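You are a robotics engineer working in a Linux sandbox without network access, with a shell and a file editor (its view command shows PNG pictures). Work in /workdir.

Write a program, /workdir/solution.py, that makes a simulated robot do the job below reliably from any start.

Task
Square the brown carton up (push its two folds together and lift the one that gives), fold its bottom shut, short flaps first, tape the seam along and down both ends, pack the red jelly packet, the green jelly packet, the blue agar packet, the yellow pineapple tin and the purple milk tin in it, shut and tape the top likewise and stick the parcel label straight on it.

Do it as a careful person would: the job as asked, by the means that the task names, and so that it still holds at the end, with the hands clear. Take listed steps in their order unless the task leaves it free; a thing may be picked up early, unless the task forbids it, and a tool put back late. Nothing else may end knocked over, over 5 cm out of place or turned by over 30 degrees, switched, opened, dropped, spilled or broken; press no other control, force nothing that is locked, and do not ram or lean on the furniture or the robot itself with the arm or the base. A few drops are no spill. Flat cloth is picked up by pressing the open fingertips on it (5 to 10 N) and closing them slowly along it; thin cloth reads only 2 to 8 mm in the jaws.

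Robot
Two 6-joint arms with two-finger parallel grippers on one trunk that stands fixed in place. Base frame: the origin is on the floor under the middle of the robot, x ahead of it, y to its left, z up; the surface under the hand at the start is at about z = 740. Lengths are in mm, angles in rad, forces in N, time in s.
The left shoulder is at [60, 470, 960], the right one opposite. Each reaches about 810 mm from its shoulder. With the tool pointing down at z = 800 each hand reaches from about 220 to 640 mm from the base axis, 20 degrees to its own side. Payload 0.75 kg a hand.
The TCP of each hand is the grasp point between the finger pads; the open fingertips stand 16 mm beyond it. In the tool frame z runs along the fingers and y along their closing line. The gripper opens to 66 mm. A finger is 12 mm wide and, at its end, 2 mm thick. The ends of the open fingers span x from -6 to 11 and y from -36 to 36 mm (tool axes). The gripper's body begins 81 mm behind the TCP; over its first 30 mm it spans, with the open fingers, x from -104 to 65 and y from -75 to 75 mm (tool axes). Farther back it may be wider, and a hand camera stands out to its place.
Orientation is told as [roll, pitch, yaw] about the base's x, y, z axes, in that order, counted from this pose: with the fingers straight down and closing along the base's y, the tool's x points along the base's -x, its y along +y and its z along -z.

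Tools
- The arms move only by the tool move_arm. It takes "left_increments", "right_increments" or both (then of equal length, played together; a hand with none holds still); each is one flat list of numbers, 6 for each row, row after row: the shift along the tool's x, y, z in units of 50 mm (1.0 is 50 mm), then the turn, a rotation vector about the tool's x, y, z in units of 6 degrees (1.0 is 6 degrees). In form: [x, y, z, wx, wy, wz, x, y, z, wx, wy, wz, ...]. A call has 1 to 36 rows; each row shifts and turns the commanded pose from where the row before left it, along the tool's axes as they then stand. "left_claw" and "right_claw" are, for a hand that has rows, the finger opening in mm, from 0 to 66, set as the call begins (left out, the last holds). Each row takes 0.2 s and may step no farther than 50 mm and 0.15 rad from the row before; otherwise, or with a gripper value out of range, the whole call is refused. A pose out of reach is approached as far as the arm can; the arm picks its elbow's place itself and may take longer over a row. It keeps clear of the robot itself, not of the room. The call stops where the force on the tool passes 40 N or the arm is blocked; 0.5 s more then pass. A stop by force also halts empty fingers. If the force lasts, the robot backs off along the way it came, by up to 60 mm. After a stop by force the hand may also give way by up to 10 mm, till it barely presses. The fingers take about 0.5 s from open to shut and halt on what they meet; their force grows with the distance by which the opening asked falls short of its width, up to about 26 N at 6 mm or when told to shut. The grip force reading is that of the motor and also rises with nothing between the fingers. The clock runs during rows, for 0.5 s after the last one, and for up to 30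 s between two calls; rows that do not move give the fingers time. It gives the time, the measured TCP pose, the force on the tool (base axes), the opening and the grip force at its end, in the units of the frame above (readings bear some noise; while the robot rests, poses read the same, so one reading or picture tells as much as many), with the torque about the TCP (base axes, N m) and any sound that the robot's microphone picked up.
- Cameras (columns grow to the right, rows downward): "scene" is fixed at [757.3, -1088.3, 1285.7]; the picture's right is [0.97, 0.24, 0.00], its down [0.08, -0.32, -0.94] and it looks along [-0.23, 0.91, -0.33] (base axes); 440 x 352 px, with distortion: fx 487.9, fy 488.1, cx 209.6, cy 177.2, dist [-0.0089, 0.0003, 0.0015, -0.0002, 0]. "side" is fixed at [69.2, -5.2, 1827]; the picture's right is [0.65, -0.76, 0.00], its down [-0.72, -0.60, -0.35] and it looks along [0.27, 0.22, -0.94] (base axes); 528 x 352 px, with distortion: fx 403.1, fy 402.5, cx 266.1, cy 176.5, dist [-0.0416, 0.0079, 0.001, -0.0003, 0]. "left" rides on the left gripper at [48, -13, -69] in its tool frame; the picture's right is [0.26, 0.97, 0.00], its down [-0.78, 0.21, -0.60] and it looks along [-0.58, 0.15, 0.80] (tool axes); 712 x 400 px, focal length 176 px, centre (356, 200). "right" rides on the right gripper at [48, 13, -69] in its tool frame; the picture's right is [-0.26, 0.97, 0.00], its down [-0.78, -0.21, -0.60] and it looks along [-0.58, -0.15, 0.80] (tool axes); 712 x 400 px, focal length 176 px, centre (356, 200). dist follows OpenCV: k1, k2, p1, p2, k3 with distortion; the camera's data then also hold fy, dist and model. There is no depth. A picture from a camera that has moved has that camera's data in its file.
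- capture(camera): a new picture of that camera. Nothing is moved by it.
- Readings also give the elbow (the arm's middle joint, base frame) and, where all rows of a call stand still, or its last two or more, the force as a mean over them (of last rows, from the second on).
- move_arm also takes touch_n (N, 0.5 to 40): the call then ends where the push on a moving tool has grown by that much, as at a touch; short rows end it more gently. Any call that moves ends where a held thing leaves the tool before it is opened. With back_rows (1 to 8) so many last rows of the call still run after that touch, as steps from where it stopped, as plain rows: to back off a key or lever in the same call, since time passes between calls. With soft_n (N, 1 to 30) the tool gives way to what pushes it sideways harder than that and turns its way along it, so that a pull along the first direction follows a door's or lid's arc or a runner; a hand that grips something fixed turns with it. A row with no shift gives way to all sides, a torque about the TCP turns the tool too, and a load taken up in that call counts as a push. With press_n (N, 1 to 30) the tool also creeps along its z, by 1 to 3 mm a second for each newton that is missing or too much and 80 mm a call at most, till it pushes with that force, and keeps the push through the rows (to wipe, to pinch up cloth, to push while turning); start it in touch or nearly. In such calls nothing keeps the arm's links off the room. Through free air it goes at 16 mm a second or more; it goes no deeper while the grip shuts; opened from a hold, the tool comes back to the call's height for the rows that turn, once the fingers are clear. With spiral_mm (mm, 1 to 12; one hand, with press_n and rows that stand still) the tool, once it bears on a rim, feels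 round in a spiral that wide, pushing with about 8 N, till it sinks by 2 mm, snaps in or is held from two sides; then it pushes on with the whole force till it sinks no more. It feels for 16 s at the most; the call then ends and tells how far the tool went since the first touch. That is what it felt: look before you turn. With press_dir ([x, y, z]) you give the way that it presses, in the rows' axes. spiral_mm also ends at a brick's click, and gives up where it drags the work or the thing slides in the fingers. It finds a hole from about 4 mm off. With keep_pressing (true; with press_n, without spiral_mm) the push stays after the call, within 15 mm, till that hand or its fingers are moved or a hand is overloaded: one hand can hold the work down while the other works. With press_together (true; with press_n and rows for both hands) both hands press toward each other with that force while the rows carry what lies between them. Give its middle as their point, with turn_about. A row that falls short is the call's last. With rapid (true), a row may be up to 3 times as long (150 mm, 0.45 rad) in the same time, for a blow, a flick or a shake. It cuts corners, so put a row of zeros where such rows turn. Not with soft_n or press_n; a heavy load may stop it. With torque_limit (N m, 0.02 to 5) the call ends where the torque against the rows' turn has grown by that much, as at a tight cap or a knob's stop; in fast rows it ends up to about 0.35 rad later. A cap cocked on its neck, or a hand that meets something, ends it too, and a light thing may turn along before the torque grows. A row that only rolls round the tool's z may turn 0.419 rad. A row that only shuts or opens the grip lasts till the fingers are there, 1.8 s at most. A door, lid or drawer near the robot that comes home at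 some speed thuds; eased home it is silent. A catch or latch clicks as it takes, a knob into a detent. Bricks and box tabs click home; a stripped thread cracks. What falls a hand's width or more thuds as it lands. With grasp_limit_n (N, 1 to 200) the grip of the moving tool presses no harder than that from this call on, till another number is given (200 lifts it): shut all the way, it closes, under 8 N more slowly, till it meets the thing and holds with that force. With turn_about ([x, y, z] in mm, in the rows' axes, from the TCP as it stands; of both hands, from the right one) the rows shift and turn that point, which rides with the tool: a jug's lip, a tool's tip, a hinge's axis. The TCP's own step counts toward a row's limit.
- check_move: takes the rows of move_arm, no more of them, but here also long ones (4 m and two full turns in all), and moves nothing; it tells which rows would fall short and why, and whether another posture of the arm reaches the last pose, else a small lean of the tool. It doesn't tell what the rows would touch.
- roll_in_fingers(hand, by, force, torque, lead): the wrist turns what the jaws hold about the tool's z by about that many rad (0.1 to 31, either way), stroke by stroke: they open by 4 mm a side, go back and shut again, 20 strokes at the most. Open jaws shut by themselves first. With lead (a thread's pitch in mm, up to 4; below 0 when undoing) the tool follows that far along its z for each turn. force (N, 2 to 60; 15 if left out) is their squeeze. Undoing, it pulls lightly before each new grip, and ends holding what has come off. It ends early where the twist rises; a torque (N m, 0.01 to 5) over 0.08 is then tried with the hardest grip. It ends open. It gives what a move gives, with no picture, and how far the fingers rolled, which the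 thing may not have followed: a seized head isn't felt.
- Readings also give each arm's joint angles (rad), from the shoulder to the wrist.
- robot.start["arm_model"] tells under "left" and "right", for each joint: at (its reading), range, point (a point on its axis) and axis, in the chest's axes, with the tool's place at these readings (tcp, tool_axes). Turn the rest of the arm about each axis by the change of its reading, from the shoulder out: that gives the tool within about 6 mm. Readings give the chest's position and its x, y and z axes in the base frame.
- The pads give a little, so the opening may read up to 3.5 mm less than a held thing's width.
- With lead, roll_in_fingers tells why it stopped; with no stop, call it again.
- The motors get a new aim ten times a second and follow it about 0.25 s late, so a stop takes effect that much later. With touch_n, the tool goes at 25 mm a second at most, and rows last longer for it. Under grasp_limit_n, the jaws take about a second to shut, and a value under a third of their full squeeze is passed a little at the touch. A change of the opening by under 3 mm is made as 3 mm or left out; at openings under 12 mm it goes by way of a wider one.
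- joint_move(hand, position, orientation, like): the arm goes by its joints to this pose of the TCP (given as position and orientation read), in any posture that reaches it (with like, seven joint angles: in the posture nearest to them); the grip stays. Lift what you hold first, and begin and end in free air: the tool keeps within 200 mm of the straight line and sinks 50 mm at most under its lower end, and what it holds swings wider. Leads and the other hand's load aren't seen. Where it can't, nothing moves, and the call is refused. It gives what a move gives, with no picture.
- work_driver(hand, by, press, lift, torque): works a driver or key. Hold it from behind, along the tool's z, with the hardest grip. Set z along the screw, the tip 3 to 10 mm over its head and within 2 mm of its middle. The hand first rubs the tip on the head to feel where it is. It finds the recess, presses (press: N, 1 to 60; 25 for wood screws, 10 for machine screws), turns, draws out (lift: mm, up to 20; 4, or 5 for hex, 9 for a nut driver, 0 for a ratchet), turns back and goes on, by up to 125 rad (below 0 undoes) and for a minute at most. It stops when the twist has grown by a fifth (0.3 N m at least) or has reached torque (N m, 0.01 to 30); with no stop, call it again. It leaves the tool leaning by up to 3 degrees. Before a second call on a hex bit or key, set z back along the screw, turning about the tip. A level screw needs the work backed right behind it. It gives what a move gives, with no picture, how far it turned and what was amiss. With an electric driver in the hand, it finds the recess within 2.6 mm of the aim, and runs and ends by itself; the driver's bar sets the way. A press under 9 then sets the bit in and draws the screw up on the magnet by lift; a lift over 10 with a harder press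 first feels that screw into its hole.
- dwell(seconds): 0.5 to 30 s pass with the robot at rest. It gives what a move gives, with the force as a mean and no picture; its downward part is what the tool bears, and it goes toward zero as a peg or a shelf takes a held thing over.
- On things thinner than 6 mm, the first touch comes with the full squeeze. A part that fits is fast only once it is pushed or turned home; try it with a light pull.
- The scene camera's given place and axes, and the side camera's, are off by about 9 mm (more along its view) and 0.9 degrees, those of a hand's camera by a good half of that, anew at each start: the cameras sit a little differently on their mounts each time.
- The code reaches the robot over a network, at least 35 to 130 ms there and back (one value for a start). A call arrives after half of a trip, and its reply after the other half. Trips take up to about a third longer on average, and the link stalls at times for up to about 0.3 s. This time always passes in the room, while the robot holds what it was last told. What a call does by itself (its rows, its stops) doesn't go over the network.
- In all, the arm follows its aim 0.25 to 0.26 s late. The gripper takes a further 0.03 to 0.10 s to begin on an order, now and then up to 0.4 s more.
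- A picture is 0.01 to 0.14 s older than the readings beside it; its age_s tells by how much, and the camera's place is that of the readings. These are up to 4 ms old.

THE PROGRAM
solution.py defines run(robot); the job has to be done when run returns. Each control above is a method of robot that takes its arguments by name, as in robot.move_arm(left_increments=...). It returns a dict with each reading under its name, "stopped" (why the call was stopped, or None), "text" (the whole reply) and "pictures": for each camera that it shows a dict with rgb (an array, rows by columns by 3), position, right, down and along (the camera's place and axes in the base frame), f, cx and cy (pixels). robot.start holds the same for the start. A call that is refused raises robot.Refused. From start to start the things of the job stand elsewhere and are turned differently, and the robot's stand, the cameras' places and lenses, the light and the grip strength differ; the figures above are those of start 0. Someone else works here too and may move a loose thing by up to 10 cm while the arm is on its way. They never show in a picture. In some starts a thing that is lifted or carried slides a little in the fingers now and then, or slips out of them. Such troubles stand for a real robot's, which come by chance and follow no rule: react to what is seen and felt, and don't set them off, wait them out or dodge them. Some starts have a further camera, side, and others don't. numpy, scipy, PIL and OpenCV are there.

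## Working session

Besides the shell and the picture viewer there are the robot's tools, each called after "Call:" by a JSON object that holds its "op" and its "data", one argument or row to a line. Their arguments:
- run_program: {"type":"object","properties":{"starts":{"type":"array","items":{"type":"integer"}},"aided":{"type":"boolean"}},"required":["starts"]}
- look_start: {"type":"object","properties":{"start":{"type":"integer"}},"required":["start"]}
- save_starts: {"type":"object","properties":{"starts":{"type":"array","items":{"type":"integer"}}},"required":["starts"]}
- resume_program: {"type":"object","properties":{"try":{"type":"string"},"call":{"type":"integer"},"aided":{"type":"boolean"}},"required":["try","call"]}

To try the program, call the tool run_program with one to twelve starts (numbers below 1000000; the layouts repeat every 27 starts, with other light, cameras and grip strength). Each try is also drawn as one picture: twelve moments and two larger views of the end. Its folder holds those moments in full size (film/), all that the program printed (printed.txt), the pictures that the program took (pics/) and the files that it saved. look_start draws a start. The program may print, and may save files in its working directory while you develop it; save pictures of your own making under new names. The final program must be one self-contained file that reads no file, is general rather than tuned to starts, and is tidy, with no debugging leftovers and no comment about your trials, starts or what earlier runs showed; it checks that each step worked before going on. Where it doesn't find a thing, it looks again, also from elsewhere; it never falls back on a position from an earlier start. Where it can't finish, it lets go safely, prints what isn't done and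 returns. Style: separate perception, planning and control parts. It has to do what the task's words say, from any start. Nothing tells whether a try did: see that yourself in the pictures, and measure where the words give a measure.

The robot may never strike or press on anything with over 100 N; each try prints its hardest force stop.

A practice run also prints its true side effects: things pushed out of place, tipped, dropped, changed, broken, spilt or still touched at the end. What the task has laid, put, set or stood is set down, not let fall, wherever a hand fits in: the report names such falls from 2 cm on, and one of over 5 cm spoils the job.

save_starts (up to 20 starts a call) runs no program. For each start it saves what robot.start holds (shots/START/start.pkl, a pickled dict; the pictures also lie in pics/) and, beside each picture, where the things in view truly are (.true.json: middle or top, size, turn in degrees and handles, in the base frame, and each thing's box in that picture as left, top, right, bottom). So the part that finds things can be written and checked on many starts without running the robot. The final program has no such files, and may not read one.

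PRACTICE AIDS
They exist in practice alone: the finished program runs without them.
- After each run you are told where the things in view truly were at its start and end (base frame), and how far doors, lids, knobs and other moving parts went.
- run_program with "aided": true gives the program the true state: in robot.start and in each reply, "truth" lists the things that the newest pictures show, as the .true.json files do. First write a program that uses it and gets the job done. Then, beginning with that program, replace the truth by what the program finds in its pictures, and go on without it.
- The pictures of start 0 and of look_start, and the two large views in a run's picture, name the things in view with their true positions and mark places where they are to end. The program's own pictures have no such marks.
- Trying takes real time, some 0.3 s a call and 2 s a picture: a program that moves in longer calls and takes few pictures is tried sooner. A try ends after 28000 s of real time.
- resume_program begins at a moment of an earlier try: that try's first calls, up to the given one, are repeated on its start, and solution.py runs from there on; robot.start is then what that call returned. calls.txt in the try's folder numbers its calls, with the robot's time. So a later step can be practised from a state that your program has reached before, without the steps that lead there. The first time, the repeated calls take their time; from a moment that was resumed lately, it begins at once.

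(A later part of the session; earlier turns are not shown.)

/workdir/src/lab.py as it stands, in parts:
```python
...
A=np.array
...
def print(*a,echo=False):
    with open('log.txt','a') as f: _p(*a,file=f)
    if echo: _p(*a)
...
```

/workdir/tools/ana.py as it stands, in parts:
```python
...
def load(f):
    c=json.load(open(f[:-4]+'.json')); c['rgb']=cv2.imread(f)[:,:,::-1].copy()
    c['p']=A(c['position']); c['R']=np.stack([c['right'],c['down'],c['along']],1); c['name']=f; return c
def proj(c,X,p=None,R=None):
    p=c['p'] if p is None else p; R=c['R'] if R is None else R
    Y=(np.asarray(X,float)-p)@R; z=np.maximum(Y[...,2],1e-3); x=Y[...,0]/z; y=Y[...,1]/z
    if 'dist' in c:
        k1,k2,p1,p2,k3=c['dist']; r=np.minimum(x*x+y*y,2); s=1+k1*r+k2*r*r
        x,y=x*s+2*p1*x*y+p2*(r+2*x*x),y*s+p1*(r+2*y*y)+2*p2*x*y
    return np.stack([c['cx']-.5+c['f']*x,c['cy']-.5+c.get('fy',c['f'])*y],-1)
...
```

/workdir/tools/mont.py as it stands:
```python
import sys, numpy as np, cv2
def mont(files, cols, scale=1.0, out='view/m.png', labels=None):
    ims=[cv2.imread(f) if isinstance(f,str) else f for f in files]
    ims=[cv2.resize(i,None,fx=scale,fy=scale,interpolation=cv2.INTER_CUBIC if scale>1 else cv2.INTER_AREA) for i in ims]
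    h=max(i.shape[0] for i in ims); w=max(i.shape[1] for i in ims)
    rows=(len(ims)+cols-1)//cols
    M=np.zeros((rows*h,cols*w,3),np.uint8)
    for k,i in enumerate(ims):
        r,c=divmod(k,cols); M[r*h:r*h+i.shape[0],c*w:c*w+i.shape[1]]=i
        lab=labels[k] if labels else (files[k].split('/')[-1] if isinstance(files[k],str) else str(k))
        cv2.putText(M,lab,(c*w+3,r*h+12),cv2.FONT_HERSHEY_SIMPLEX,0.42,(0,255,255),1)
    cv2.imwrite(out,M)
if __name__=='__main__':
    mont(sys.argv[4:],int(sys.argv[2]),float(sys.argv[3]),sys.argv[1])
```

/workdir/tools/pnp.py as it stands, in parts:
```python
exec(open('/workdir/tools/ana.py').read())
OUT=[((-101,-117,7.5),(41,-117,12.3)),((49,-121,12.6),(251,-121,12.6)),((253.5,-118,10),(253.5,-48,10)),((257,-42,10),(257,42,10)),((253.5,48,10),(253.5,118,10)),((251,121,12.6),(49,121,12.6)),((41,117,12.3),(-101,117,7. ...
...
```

View /workdir/view/a.png

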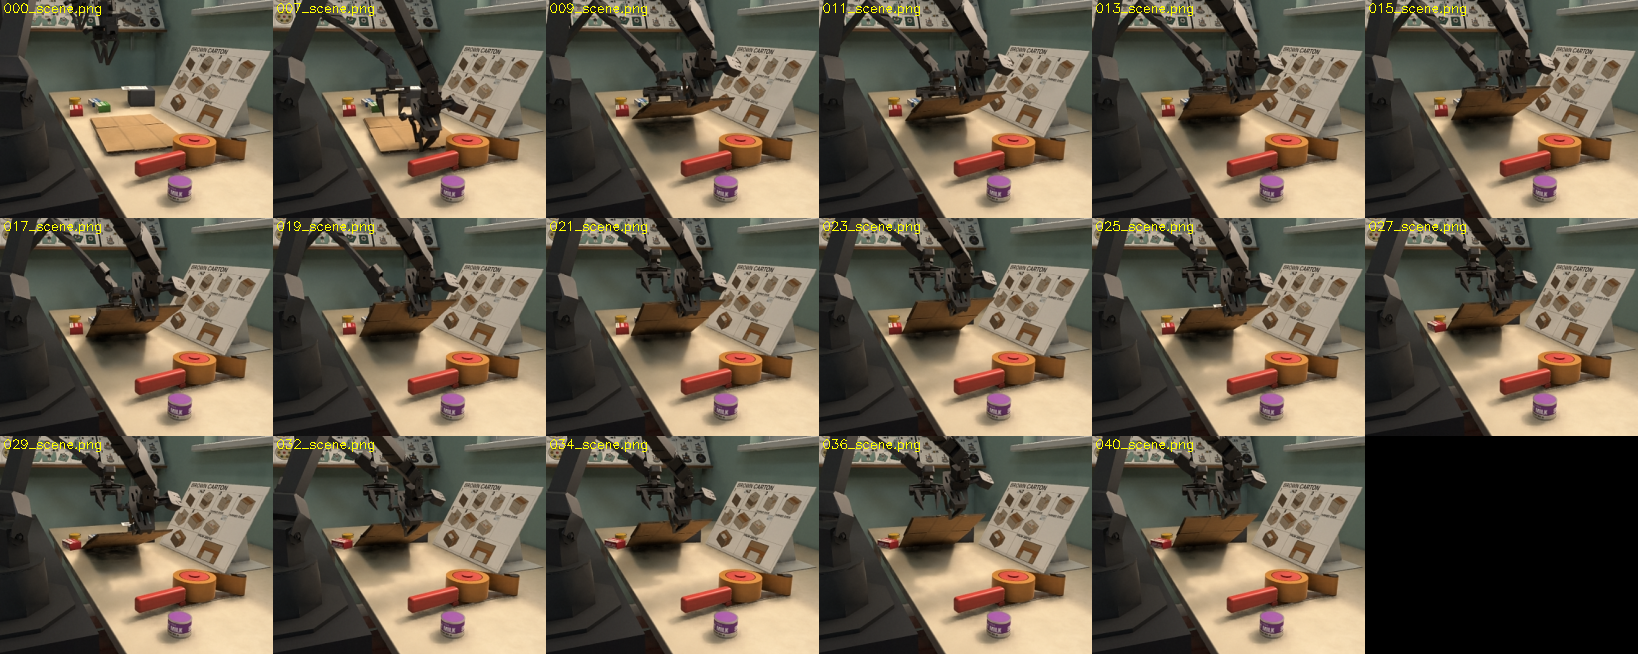

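```bash
cd /workdir; ls; ls src tools exp runs; wc -l src/* tools/* exp/*; cat src/lab.py
```

```text
__pycache__
exp
pics
runs
shots
solution.py
src
start0
tools
view
exp:
cal.py
e1.py
e2.py
e3.py

runs:
003_start0
004_start0
005_start7
006_start1
006_start7
007_start7
008_start7
009_start7
010_start7

src:
kin.py
lab.py
lab2.py

tools:
ana.py
fric.py
lg.sh
mk.sh
mont.py
pnp.py
v.py
   29 src/kin.py
  108 src/lab.py
   74 src/lab2.py
   33 tools/ana.py
   14 tools/fric.py
    2 tools/lg.sh
    2 tools/mk.sh
   14 tools/mont.py
   43 tools/pnp.py
   15 tools/v.py
   20 exp/cal.py
   26 exp/e1.py
   20 exp/e2.py
   30 exp/e3.py
  430 total
import numpy as np, time, json, os, pickle
from scipy.spatial.transform import Rotation as Rot
np.set_printoptions(precision=1,suppress=True,linewidth=200)
R0=np.diag([-1.,1,-1]); D=np.pi/180
A=np.array
def unit(v): v=np.asarray(v,float); return v/np.linalg.norm(v)
def rv(v): return Rot.from_rotvec(np.asarray(v,float)).as_matrix()
def lg(R): return Rot.from_matrix(R).as_rotvec()
def Rz(a): return rv([0,0,a])
def from_rpy(o): return Rot.from_euler('xyz',o).as_matrix()@R0
def rpy(R): return Rot.from_matrix(R@R0.T).as_euler('xyz').tolist()
def frame(z,y=None,x=None):
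    z=unit(z)
    if y is not None: y=unit(A(y,float)-z*np.dot(y,z)); x=np.cross(y,z)
    else: x=unit(A(x,float)-z*np.dot(x,z)); y=np.cross(z,x)
    return np.stack([x,y,z],1)
def aim(az,tilt,roll=0):
    """tool leaning tilt deg from straight down toward azimuth az, rolled about its z"""
    return Rz(az*D)@rv([0,-tilt*D,0])@R0@Rz(roll*D)
_p=print
def print(*a,echo=False):
    with open('log.txt','a') as f: _p(*a,file=f)
    if echo: _p(*a)
if not os.getcwd().startswith('/workdir/runs'): print=_p
class Lab:
    def __init__(s,robot,cmd=None):
        s.r=robot; s.last=robot.start; s.n=0
        s.cmd={h:s.pose(h) for h in ('left','right')} if cmd is None else cmd
        s.truth={t['name']:t for t in robot.start.get('truth',[])}
    def pose(s,h): return A(s.last[h+'_position'],float),from_rpy(s.last[h+'_orientation'])
    def show(s,tag,hs):
        r=s.last
        for h in hs:
            p,R=s.pose(h); c,C=s.cmd[h]
            print(f"#{s.n} {tag} t={r['time']} {h[0]} p={p} e={p-c} er={lg(R@C.T)/D} F={A(r[h+'_force'])} g={r[h+'_finger_gap']}/{r[h+'_finger_force']} q={np.round(np.delete(r[h+'_joint angles'],2),2).tolist()}", (r['stopped'] or '')[:70], r.get('sound','') )
    def rows(s,h,way,step,turn):
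        p,R=s.cmd[h]; out=[]
        for q,Q in way:
            q=A(q,float); w=lg(R.T@Q)
            n=max(1,int(np.ceil(max(np.linalg.norm(q-p)/step,np.linalg.norm(w)/turn)-1e-6)))
            out.append((q,Q,n)); p,R=q,Q
        return out
    def move(s,left=None,right=None,step=25,turn=0.1,tag='',hold=0,**kw):
        ways={h:w for h,w in (('left',left),('right',right)) if w is not None}
        ways={h:([w] if isinstance(w,tuple) else list(w)) for h,w in ways.items()}
        m=max(len(w) for w in ways.values())
        ways={h:w+[w[-1]]*(m-len(w)) for h,w in ways.items()}
        seg={h:s.rows(h,w,step,turn) for h,w in ways.items()}
        P={h:[] for h in ways}
        for h in ways:
            p,R=s.cmd[h]
            for i in range(m):
                n=max(seg[g][i][2] for g in ways); q,Q,_=seg[h][i]; w=lg(R.T@Q)
                for k in range(1,n+1): P[h].append((p+(q-p)*k/n,R@rv(w*k/n)))
                p,R=q,Q
            P[h]+=[P[h][-1]]*hold
        N=len(next(iter(P.values())))
        for h in ways:
            mg=[max(margin(ik(h,*x)),margin(ik(h,*x,True))) for x in P[h]]
            if min(mg)<0: print('  !! unreachable',h,tag,int(np.argmin(mg)),'of',N,P[h][int(np.argmin(mg))][0])
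        for a in range(0,N,36):
            args=dict(kw)
            for h in ways:
                p,R=s.cmd[h]; inc=[]
                for q,Q in P[h][a:a+36]:
                    inc+=list(R.T@(q-p)/50)+list(lg(R.T@Q)/(6*D)); p,R=q,Q
                args[h+'_increments']=[float(x) for x in inc]; s.cmd[h]=(p,R)
            s.last=s.r.move_arm(**args); s.n+=1
            short=[k for k in s.last if 'out of reach' in k]
            if short:
                print('  !!',[l for l in s.last['text'].split('\n') if 'out of reach' in l])
                for k in short: s.cmd[k.split()[0]]=s.pose(k.split()[0])
            if s.last['stopped']:
                s.show(tag,ways)
                for h in ways: s.cmd[h]=s.pose(h)
                s.log(); return s.last
        s.show(tag,ways); s.log(); return s.last
    def log(s):
        with open('state.pkl','ab') as f: pickle.dump((s.n,s.cmd,{k:v for k,v in s.last.items() if k not in('pictures','truth')}),f)
    def jm(s,h,p,R,like=None,tag='jm'):
        kw={} if like is None else {'like':[float(x) for x in like]}
        try: s.last=s.r.joint_move(hand=h,position=[float(x) for x in p],orientation=rpy(R),**kw)
        except s.r.Refused as e: print('refused',h,p,e); return None
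        s.n+=1; s.cmd[h]=(A(p,float),R); s.show(tag,[h]); s.log(); return s.last
    def claw(s,h,g,n=4,**kw): return s.move(**{h:s.cmd[h],h+'_claw':g},hold=n-1,tag='claw',**kw)
    def cap(s,c):
        r=s.r.capture(camera=c); s.n+=1
        s.seen={t['name']:t for t in r.get('truth',[])}; s.truth.update(s.seen); s.log()
        return r['pictures'][c]
    def angles(s):
        print('   ',{n.replace('brown carton ',''):t['now'] for n,t in sorted(s.seen.items()) if 'now' in t},[(n,t['centre'],t['yaw'],t['tilt']) for n,t in s.seen.items() if n in('brown carton','red tape gun')])

    def settle(s,h,p,R,n=2,**kw):
        for i in range(n):
            m,M=s.pose(h); c,C=s.cmd[h]
            if np.linalg.norm(m-p)<1.5: break
            s.move(**{h:(c+(p-m),rv(lg(R@M.T))@C)},tag='settle',**kw)
    def look(s,*cs):
        seen={}
        for c in cs: s.cap(c); seen.update(s.seen)
        s.seen=seen; s.angles()
def resume(robot,run,n):
    f=open([p for p in __import__('glob').glob(f'/workdir/runs/{run:03d}_*')][0]+'/state.pkl','rb'); cmd=None
    while True:
        try: k,c,r=pickle.load(f)
        except EOFError: break
        if k<=n: cmd=c
    L=Lab(robot,cmd); L.n=n; L.log(); return L
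```

```bash
cd /workdir; cat src/kin.py src/lab2.py; cat exp/e2.py; cat tools/v.py tools/lg.sh tools/mk.sh tools/ana.py
```

```text
SH={'left':A([60.,470,960]),'right':A([60.,-470,960])}
LO=A([-3.054,-1.815,0.035,-3.054,-1.832,-3.054]); HI=A([3.054,1.2217,3.106,3.054,2.199,3.054])
RC=A([[0,0,1.],[0,1,0],[-1,0,0]])
def Ry(a): return rv([0,a,0])
def Rx(a): return rv([a,0,0])
def canon(h,q7):
    q=np.delete(A(q7,float),2)
    return q*(A([-1,1,1,-1,1,-1]) if h=='left' else 1)
def uncanon(h,q): return np.insert(A(q)*(A([-1,1,1,-1,1,-1]) if h=='left' else 1),2,0.)
def fk(h,q):
    a,s,e,r,p,w=q
    B=Rz(a); el=SH[h]+B@A([305.9*np.sin(s+.196),0,305.9*np.cos(s+.196)])
    F=B@Ry(s+e-np.pi/2); wr=el+300*F[:,0]
    R=F@Rx(r)@Ry(p)@Rx(w)@RC
    return wr+199.8*R[:,2],R,el,wr
def ik(h,p,R,flip=False):
    d=A(p,float)-199.8*R[:,2]-SH[h]; a=np.arctan2(d[1],d[0]); rr=np.hypot(d[0],d[1]); L=np.linalg.norm(d)
    c=(L*L-305.9**2-300**2)/(2*305.9*300)
    if abs(c)>1: return None
    b=np.arccos(c); s=np.arctan2(rr,d[2])-np.arctan2(300*np.sin(b),305.9+300*np.cos(b))-.196; e=b+.196
    M=(Rz(a)@Ry(s+e-np.pi/2)).T@R@RC.T
    pit=np.arccos(np.clip(M[0,0],-1,1))*(-1 if flip else 1); sg=np.sign(pit) or 1
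    r=np.arctan2(sg*M[1,0],-sg*M[2,0]); w=np.arctan2(sg*M[0,1],sg*M[0,2])
    return A([a,s,e,r,pit,w])
def margin(q): return -1 if q is None else float(min((q-LO).min(),(HI-q).min()))
def jac(h,q):
    a,s,e,r,p,w=q; tcp,R,el,wr=fk(h,q); B=Rz(a); F=B@Ry(s+e-np.pi/2)
    ax=[A([0,0,1.]),B[:,1],B[:,1],F[:,0],(F@Rx(r))[:,1],R[:,2]]; pt=[SH[h],SH[h],el,wr,wr,wr]
    return A([np.r_[np.cross(x,tcp-o),x] for x,o in zip(ax,pt)]).T
def lead(h,q,s):
    p,R,el,wr=fk(h,q); ax=jac(h,q)[3:].T; ua=np.sin(q[1]+.196); fa=np.cos(q[1]+q[2]-np.pi/2)
    gz=ax@np.cross(R[:,2],[0,0,-1.]); gx=ax@np.cross(R[:,0],[0,0,-1.])
    sag=A([0,-17.3*ua-8.9*fa-3.4*gz[1],-6.9*fa-4.9*gz[2],-6.8*gz[3]+3.4*gx[3],-4.2*gz[4]+2*gx[4],0])
    fr=A([2,6.5+13*abs(ua),7+2*gz[2],3.5,3.5,3.5])
    return (sag+fr*s)/1000
def near(h,p,R,q0):
    c=[q for q in (ik(h,p,R),ik(h,p,R,True)) if q is not None]
    if not c: return None
    return min(c,key=lambda q:np.abs(q-q0).sum())
class Lab2(Lab):
    def __init__(s,robot):
        Lab.__init__(s,robot); s.des={h:s.pose(h) for h in SH}; s.fs={h:np.zeros(6) for h in SH}; s.q={h:s.joints(h) for h in SH}
    def joints(s,h): return canon(h,s.last[h+'_joint angles'])
    def log(s):
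        with open('state.pkl','ab') as f: pickle.dump((s.n,s.cmd,dict({k:v for k,v in s.last.items() if k not in('pictures','truth')},des=s.des,fs=s.fs,q=s.q)),f)
    def show(s,tag,hs):
        r=s.last
        for h in hs:
            p,R=s.pose(h); c,C=s.des[h]
            print(f"#{s.n} {tag} {h[0]} p={np.round(p).astype(int)} e={p-c} er={lg(R@C.T)/D} F={np.round(r[h+'_force']).astype(int)} g={r[h+'_finger_gap']:.0f}/{r[h+'_finger_force']:.0f} q={np.round(s.joints(h),2).tolist()}", (r['stopped'] or '')[:90], *[f'{k}:{v}' for k,v in r.items() if 'sound' in k or 'hear' in k or 'microph' in k])
    def jm(s,h,p,R,flip=False,tag='jm'):
        q=ik(h,p,R,flip)
        if margin(q)<0: print('  !! jm unreachable',h,p,q)
        c=fk(h,q+lead(h,q,np.zeros(6)))[:2]
        try: s.last=s.r.joint_move(hand=h,position=c[0].tolist(),orientation=rpy(c[1]),like=uncanon(h,q).tolist())
        except s.r.Refused as e: print('refused',h,p,e); return None
        s.n+=1; s.cmd[h]=c; s.des[h]=(A(p,float),R); s.q[h]=q; s.fs[h]=np.zeros(6); s.show(tag,[h]); s.log(); return s.last
    def move(s,left=None,right=None,step=25,turn=0.1,tag='',hold=0,**kw):
        ways={h:([w] if isinstance(w,tuple) else list(w)) for h,w in (('left',left),('right',right)) if w is not None}
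        m=max(len(w) for w in ways.values()); ways={h:w+[w[-1]]*(m-len(w)) for h,w in ways.items()}
        cnt=np.ones(m,int)
        for h,w in ways.items():
            p,R=s.des[h]
            for i,(q,Q) in enumerate(w):
                cnt[i]=max(cnt[i],np.ceil(max(np.linalg.norm(A(q)-p)/step,np.linalg.norm(lg(R.T@Q))/turn)-1e-6)); p,R=A(q,float),Q
        P={}
        for h,w in ways.items():
            p,R=s.des[h]; j=s.q[h]; f=s.fs[h]; P[h]=[]; bad=0
            for (q,Q),n in zip(w,cnt):
                q=A(q,float); t=lg(R.T@Q)
                for k in range(1,n+1):
                    d=(p+(q-p)*k/n,R@rv(t*k/n)); j2=near(h,*d,j)
                    if margin(j2)<0 or np.abs(j2-j).max()>.6: bad+=1; c=d; print('  !! ik',h,tag,d[0],j2) if bad<2 else 0; j=j if j2 is None else j2
                    else: f=np.clip(f+(j2-j)/.004,-1,1); j=j2; c=fk(h,j+lead(h,j,f))[:2]
                    P[h].append((c,d,j,f))
                p,R=q,Q
            P[h]+=[P[h][-1]]*hold
        N=len(P[h])
        for a in range(0,N,36):
            args=dict(kw); c0=dict(s.cmd)
            for h in ways:
                p,R=s.cmd[h]; inc=[]
                for (q,Q),*_ in P[h][a:a+36]:
                    inc+=list(R.T@(q-p)/50)+list(lg(R.T@Q)/(6*D)); p,R=q,Q
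                args[h+'_increments']=[float(x) for x in inc]; s.cmd[h],s.des[h],s.q[h],s.fs[h]=P[h][a:a+36][-1]
            s.last=s.r.move_arm(**args); s.n+=1
            short=[k for k in s.last if 'out of reach' in k]
            if short: print('  !!',[l for l in s.last['text'].split('\n') if 'out of reach' in l])
            if s.last['stopped'] or short:
                s.show(tag,ways)
                for h in (ways if s.last['stopped'] else [k.split()[0] for k in short]): s.cmd[h]=s.des[h]=s.pose(h); s.q[h]=s.joints(h); s.fs[h]=np.zeros(6)
                s.log(); return s.last
        s.show(tag,ways); s.log(); return s.last
    def claw(s,h,g,n=4,**kw): return s.move(**{h:s.des[h],h+'_claw':g},hold=n-1,tag='claw',**kw)
    def by(s,h,d,**kw): return s.move(**{h:(s.des[h][0]+d,s.des[h][1])},**kw)
    def wait(s,t): s.last=s.r.dwell(seconds=t); s.n+=1; s.log()
def resume(robot,run,n):
    f=open(sorted(__import__('glob').glob(f'/workdir/runs/{run:03d}_*'))[0]+'/state.pkl','rb'); L=Lab2(robot)
    while True:
        try: k,c,r=pickle.load(f)
        except EOFError: break
        if k<=n: L.cmd,L.des,L.fs,L.q=c,r['des'],r['fs'],r['q']; L.last=r
    L.n=n; L.log(); return L
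def run(robot):
    L=resume(robot,8,5)
    yaw=-96.; O=A([440,-13,740.]); U=A([np.cos(yaw*D),np.sin(yaw*D),0]); W=A([0,0,1.]); V=np.cross(W,U)
    P=lambda u,v,w: O+u*U+v*V+w*W
    RL=aim(yaw,15); RR=aim(yaw+180,10)
    for d in (3,6,9):
        L.move(left=(P(-114+d,0,19),RL),right=(P(254-d,0,21),RR),step=4)
    L.look('left','right')
    for th in (6,12,20,35,50):
        t=th*D; c=150*np.cos(t); s=150*np.sin(t)
        L.move(left=(P(-105,0,19),aim(yaw,15+max(0,th-20))),right=(P(105+c-12,0,19+s),aim(yaw+180,10+th*.5)),step=6,tag=f'th{th}')
        L.look('scene')
    for th in (70,90,105):
        t=th*D; c=140*np.cos(t); s=140*np.sin(t)
        L.move(left=(P(-118,0,19),aim(yaw,45)),right=(P(105+c+5,0,s+15),aim(yaw+180,45)),step=8,tag=f'th{th}')
        L.look('scene')
    L.move(right=(P(180,0,160),aim(yaw+180,45)),step=5)
    L.look('scene','side')
    L.wait(5)
    L.look('scene','side')
import sys,cv2,glob,os; sys.path.insert(0,'/workdir/tools')
from mont import mont
# usage: v.py run cols scale [pic numbers...]
run=sorted(glob.glob(f'/workdir/runs/{int(sys.argv[1]):03d}_*'))[0]
fs=sorted(glob.glob(run+'/pics/*.png'))
sel=sys.argv[4:]
if sel and sel[0] in('left','right','scene','side'): fs=[f for f in fs if any(s in f for s in sel)]
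elif sel and ':' in sel[0]: a,b=sel[0].split(':'); fs=fs[int(a or 0):int(b) if b else None]
elif sel: fs=[f for s in sel for f in fs if os.path.basename(f).startswith(f'{int(s):03d}_')]
else: fs=[f for f in fs if not os.path.basename(f).startswith('000')]
def L(f):
    i=cv2.imread(f)
    return cv2.rotate(i,cv2.ROTATE_180) if f.endswith(('left.png','right.png')) else i
mont([L(f) for f in fs],int(sys.argv[2]),float(sys.argv[3]),'/workdir/view/a.png',[os.path.basename(f) for f in fs])
print([os.path.basename(f) for f in fs])
#!/bin/bash
d=$(ls -d /workdir/runs/* | tail -1); cat $d/log.txt | sed -e 's/ q=\[[^]]*\]//' -e 's/ er=\[[^]]*\]//' -e "s/'//g" -e 's/ bottom flap/B/g' -e 's/ top flap/T/g' -e 's/ wall/W/g' -e 's/\.0\b//g' -e 's/  */ /g' -e 's/brown carton/C/g' -e 's/red tape gun/G/' -e 's/[a-z]*[BT]: -\?0\(\.[0-9]\)\?\(, \|}\)//g' -e 's/backW: [0-9.]*, \(.*\(leftW\|rightW\)\)/\1/' -e 's/leftW: [0-9.]*, \(.*rightW\)/\1/'
#!/bin/bash
cd /workdir; cat "$@" > solution.py; python3 -m py_compile solution.py
import sys,glob,cv2
exec(open('/workdir/src/lab.py').read()); exec(open('/workdir/src/kin.py').read())
from scipy.ndimage import map_coordinates, gaussian_filter
from scipy.optimize import least_squares
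sys.path.insert(0,'/workdir/tools')
from mont import mont
def rundir(r,s=None): return sorted(glob.glob(f'/workdir/runs/{r:03d}_start{"*" if s is None else s}'))[0]
def states(d):
    f=open(d+'/state.pkl','rb'); out=[]
    while True:
        try: out.append(pickle.load(f))
        except EOFError: return out
def load(f):
    c=json.load(open(f[:-4]+'.json')); c['rgb']=cv2.imread(f)[:,:,::-1].copy()
    c['p']=A(c['position']); c['R']=np.stack([c['right'],c['down'],c['along']],1); c['name']=f; return c
def proj(c,X,p=None,R=None):
    p=c['p'] if p is None else p; R=c['R'] if R is None else R
    Y=(np.asarray(X,float)-p)@R; z=np.maximum(Y[...,2],1e-3); x=Y[...,0]/z; y=Y[...,1]/z
    if 'dist' in c:
        k1,k2,p1,p2,k3=c['dist']; r=np.minimum(x*x+y*y,2); s=1+k1*r+k2*r*r
        x,y=x*s+2*p1*x*y+p2*(r+2*x*x),y*s+p1*(r+2*y*y)+2*p2*x*y
    return np.stack([c['cx']-.5+c['f']*x,c['cy']-.5+c.get('fy',c['f'])*y],-1)
def truth(s):
    T={}
    for f in glob.glob(f'/workdir/shots/{s%27}/pics/*.true.json'):
        for t in json.load(open(f))['things']: T[t['name']]=t
    return T
def carton_frame(T):
    # least squares over the parts' known offsets
    K={'brown carton':(0,0),'brown carton inside':(0,-39.5),'brown carton back wall':(150.7,0),'brown carton right wall':(180.5,0),'brown carton left wall':(-30,0),'brown carton back bottom flap':(150.7,-83.7),'brown carton back top flap':(150.7,83.7),'brown carton front bottom flap':(0,-83.7),'brown carton front top flap':(0,83.7),'brown carton left bottom flap':(-30,-80),'brown carton right bottom flap':(180.5,-80),'brown carton left top flap':(-30,80)}
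    a=A([K[n] for n in K if n in T]); b=A([T[n].get('centre',T[n].get('top'))[:2] for n in K if n in T])
    a0=a-a.mean(0); b0=b-b.mean(0); th=np.arctan2((a0[:,0]*b0[:,1]-a0[:,1]*b0[:,0]).sum(),(a0*b0).sum())
    R=Rz(th); return np.r_[b.mean(0)-R[:2,:2]@a.mean(0),740],R
```

```bash
cd /workdir; ls start0/pics; python3 - <<'E'
import json,glob
T={}
for f in glob.glob('shots/7/pics/*.true.json'):
    for t in json.load(open(f))['things']: T[t['name']]=t
for n,t in T.items():
    t=dict(t); t.pop('box',None); print(t)
E
cat exp/e1.py; cat runs/009_start7/printed.txt | head -30
```

```text
000_left.json
000_left.png
000_right.json
000_right.png
000_scene.json
000_scene.png
000_side.json
000_side.png
{'name': 'brown carton', 'centre': [440.0, -13.0, 742.0], 'size': [210.0, 91.0, 4.0], 'yaw': -96.0, 'tilt': 0, 'foot_top_z': [740.0, 743.0]}
{'name': 'red jelly packet', 'centre': [299.0, 198.0, 755.0], 'size': [75.0, 50.0, 30.0], 'yaw': -99.0, 'tilt': 0, 'foot_top_z': [740.0, 770.0]}
{'name': 'brown carton inside', 'top': [401.0, -9.0, 818.0], 'size': [198.0, 138.0], 'yaw': -96.0}
{'name': 'green jelly packet', 'centre': [414.0, 221.0, 755.0], 'size': [75.0, 50.0, 30.0], 'yaw': -92.0, 'tilt': 0, 'foot_top_z': [740.0, 770.0]}
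{'name': 'blue agar packet', 'centre': [407.0, 323.0, 752.0], 'size': [70.0, 42.0, 24.0], 'yaw': -88.0, 'tilt': 0, 'foot_top_z': [740.0, 764.0]}
{'name': 'yellow pineapple tin', 'centre': [320.0, 332.0, 758.0], 'size': [52.0, 52.0, 36.0], 'yaw': -97.0, 'tilt': 0, 'foot_top_z': [740.0, 776.0]}
{'name': 'purple milk tin', 'centre': [369.0, -496.0, 757.0], 'size': [48.0, 48.0, 34.0], 'yaw': -90.0, 'tilt': 0, 'foot_top_z': [740.0, 774.0]}
{'name': 'parcel label', 'centre': [583.0, 287.0, 815.0], 'size': [76.0, 114.0, 0.0], 'yaw': -105.0, 'tilt': 0, 'foot_top_z': [814.0, 816.0]}
{'name': 'brown carton back bottom flap', 'centre': [341.0, -153.0, 751.0], 'handles': [[308.0, -184.0, 751.0]], 'moves': 'turns', 'axis': [-0.11, -0.99, 0.0], 'pivot': [379.0, -157.0, 751.0], 'now': 0.0, 'shut_open': [90.0, 0.0]}
{'name': 'brown carton front bottom flap', 'centre': [357.0, -4.0, 742.0], 'handles': [[331.0, 33.0, 742.0]], 'moves': 'turns', 'axis': [0.11, 0.99, 0.0], 'pivot': [395.0, -8.0, 742.0], 'now': 0.0, 'shut_open': [90.0, 0.0]}
{'name': 'brown carton left bottom flap', 'centre': [364.0, 26.0, 748.0], 'handles': [[332.0, 5.0, 749.0]], 'moves': 'turns', 'axis': [-0.11, -0.99, 0.03], 'pivot': [402.0, 22.0, 748.0], 'now': 0.0, 'shut_open': [90.0, 0.0]}
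{'name': 'brown carton back wall', 'centre': [425.0, -162.0, 751.0], 'moves': 'turns', 'axis': [-0.99, 0.11, 0.0], 'pivot': [413.0, -266.0, 749.0], 'now': 178.0, 'shut_open': [90.0, 0.0]}
{'name': 'brown carton right bottom flap', 'centre': [342.0, -183.0, 744.0], 'handles': [[315.0, -156.0, 744.0]], 'moves': 'turns', 'axis': [0.11, 0.99, -0.03], 'pivot': [380.0, -187.0, 744.0], 'now': -0.0, 'shut_open': [90.0, 0.0]}
{'name': 'brown carton left wall', 'centre': [444.0, 17.0, 748.0], 'moves': 'turns', 'axis': [-0.99, 0.11, 0.0], 'pivot': [436.0, -57.0, 749.0], 'now': 2.0, 'shut_open': [90.0, 0.0]}
{'name': 'brown carton right wall', 'centre': [421.0, -192.0, 744.0], 'moves': 'turns', 'axis': [-0.99, 0.11, 0.0], 'pivot': [429.0, -117.0, 743.0], 'now': 2.0, 'shut_open': [90.0, 0.0]}
{'name': 'brown carton back top flap', 'centre': [508.0, -171.0, 751.0], 'handles': [[538.0, -174.0, 751.0]], 'moves': 'turns', 'axis': [0.11, 0.99, 0.0], 'pivot': [470.0, -167.0, 751.0], 'now': 0.0, 'shut_open': [90.0, 0.0]}
def run(robot):
    print(os.getcwd(), os.path.exists('/workdir/src/lab.py'))
    L=Lab(robot)
    L.jm('right',(420,-200,950),aim(0,0))
    for i in range(3): L.move(right=L.cmd['right'],tag='zero')
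    for d in ([0,0,5],[0,0,5],[0,0,5],[0,0,5],[0,0,-5],[0,0,-5],[0,0,-5],[0,0,-5],[5,0,0],[5,0,0],[-5,0,0],[-5,0,0],[0,5,0],[0,5,0],[0,-5,0],[0,-5,0]):
        L.move(right=(L.cmd['right'][0]+d,L.cmd['right'][1]),tag=str(d))
    L.move(right=((520,-300,900),aim(0,20)))
    L.move(right=((560,-230,830),aim(60,20))); L.cap('right')
    L.move(right=((620,-165,825),aim(10,0))); L.cap('right')
    L.move(right=((640,-135,825),aim(10,-15))); L.cap('right')
    L.move(right=((640,-135,850),aim(-60,0)));
    L.move(right=((610,-130,825),aim(-80,0))); L.cap('right')
    L.move(right=((480,-165,940),aim(10,0))); L.cap('right')
    L.move(right=((400,-165,840),aim(10,0))); L.cap('right')
    L.move(right=((400,-260,840),aim(30,0))); 
    L.move(right=((450,-260,830),aim(80,20))); L.cap('right')
    L.move(right=((400,-260,950),aim(30,0))); 
    L.move(left=((560,300,950),aim(-20,30)))
    L.move(left=((680,150,900),aim(-15,55))); L.cap('left')
    L.move(left=((700,130,940),aim(-15,55))); L.cap('left')
    L.move(left=((690,50,900),aim(-20,60))); L.cap('left')
    L.move(left=((665,50,830),aim(-20,60))); L.cap('left')
    L.move(left=((560,300,950),aim(-20,30)))
    L.move(left=((470,470,830),aim(-19,60))); L.cap('left')
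    L.move(left=((530,455,845),aim(-19,20))); L.cap('left')
```

View /workdir/start0/pics/000_side.png

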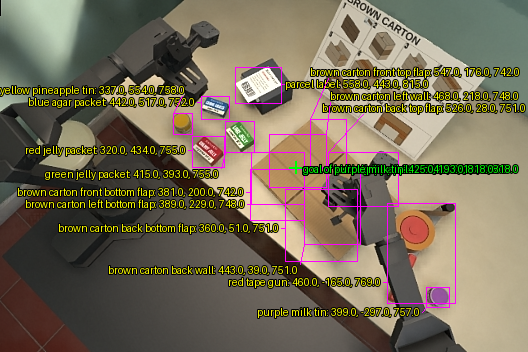

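View /workdir/start0/pics/000_scene.png

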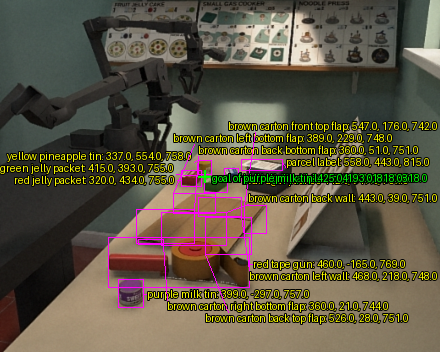

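```bash
cd /workdir; ls runs/004_start0/pics runs/005_start7/pics runs/003_start0/pics | grep png; python3 tools/v.py 4 2 1.0 right
```

```text
000_left.png
000_right.png
000_scene.png
000_side.png
002_right.png
004_left.png
006_left.png
009_left.png
011_left.png
013_left.png
015_left.png
018_right.png
020_right.png
022_right.png
025_right.png
000_left.png
000_right.png
000_scene.png
000_side.png
026_right.png
029_right.png
031_right.png
035_right.png
037_right.png
040_right.png
043_right.png
049_left.png
051_left.png
053_left.png
055_left.png
059_left.png
061_left.png
000_left.png
000_right.png
000_scene.png
000_side.png
004_scene.png
005_left.png
006_right.png
010_scene.png
011_left.png
012_right.png
014_scene.png
015_side.png
017_scene.png
018_side.png
020_scene.png
021_side.png
023_scene.png
024_side.png
026_scene.png
027_side.png
029_scene.png
030_side.png
032_scene.png
033_side.png
035_scene.png
036_side.png
039_scene.png
040_side.png
['000_right.png', '026_right.png', '029_right.png', '031_right.png', '035_right.png', '037_right.png', '040_right.png', '043_right.png']
```

View /workdir/view/a.png

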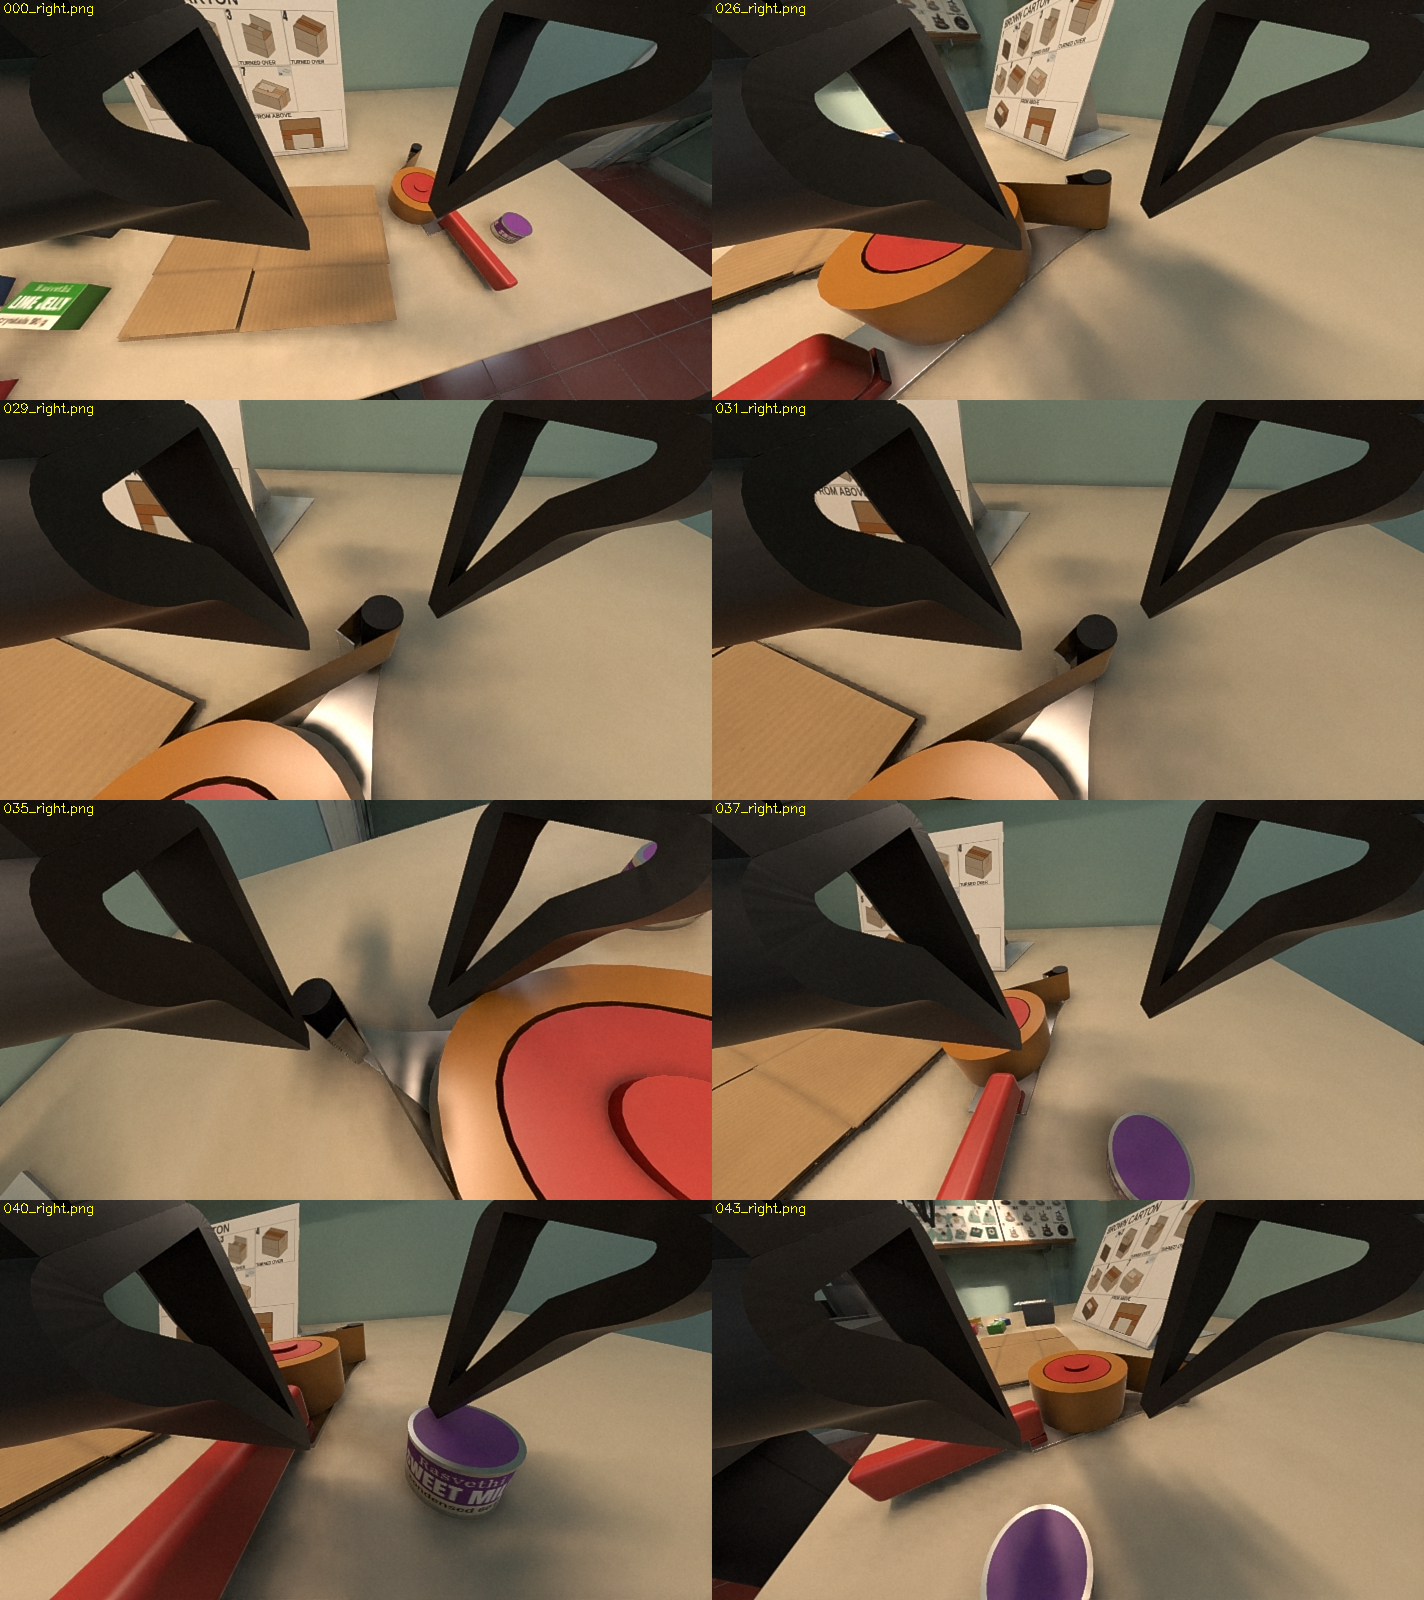

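```bash
cd /workdir; cat > tools/rect.py <<'E'
exec(open('/workdir/tools/ana.py').read())
def rect(c,O,U,V,ur,vr,s=2,p=None,R=None,grid=50):
    u=np.arange(ur[0],ur[1],1/s); v=np.arange(vr[1],vr[0],-1/s)
    X=A(O,float)+u[None,:,None]*A(U,float)+v[:,None,None]*A(V,float)
    px=proj(c,X,p,R).astype(np.float32)
    im=cv2.remap(c['rgb'][:,:,::-1].copy(),px[...,0],px[...,1],cv2.INTER_CUBIC)
    if grid:
        for a in np.arange(np.ceil(ur[0]/grid)*grid,ur[1],grid):
            for b in np.arange(np.ceil(vr[0]/grid)*grid,vr[1],grid):
                q=(int((a-ur[0])*s),int((vr[1]-b)*s)); cv2.drawMarker(im,q,(255,255,0),0,6)
                if a==0 or b==0: cv2.putText(im,f'{a+b:.0f}',q,0,.4,(255,255,0))
    return im
E
python3 - <<'E'
exec(open('/workdir/tools/rect.py').read())
ims=[]
U=A([np.cos(10*D),np.sin(10*D),0]); V=A([-np.sin(10*D),np.cos(10*D),0])
for f,z in (('000_right',783),('037_right',783),('000_right',796),('029_right',794)):
    c=load(f'runs/004_start0/pics/{f}.png')
    ims.append(rect(c,(460,-165,z),U,V,(-175,175),(-85,85)))
mont(ims,2,1,'view/a.png',['783','783','796','794'])
E
```

```text
(no output)
```

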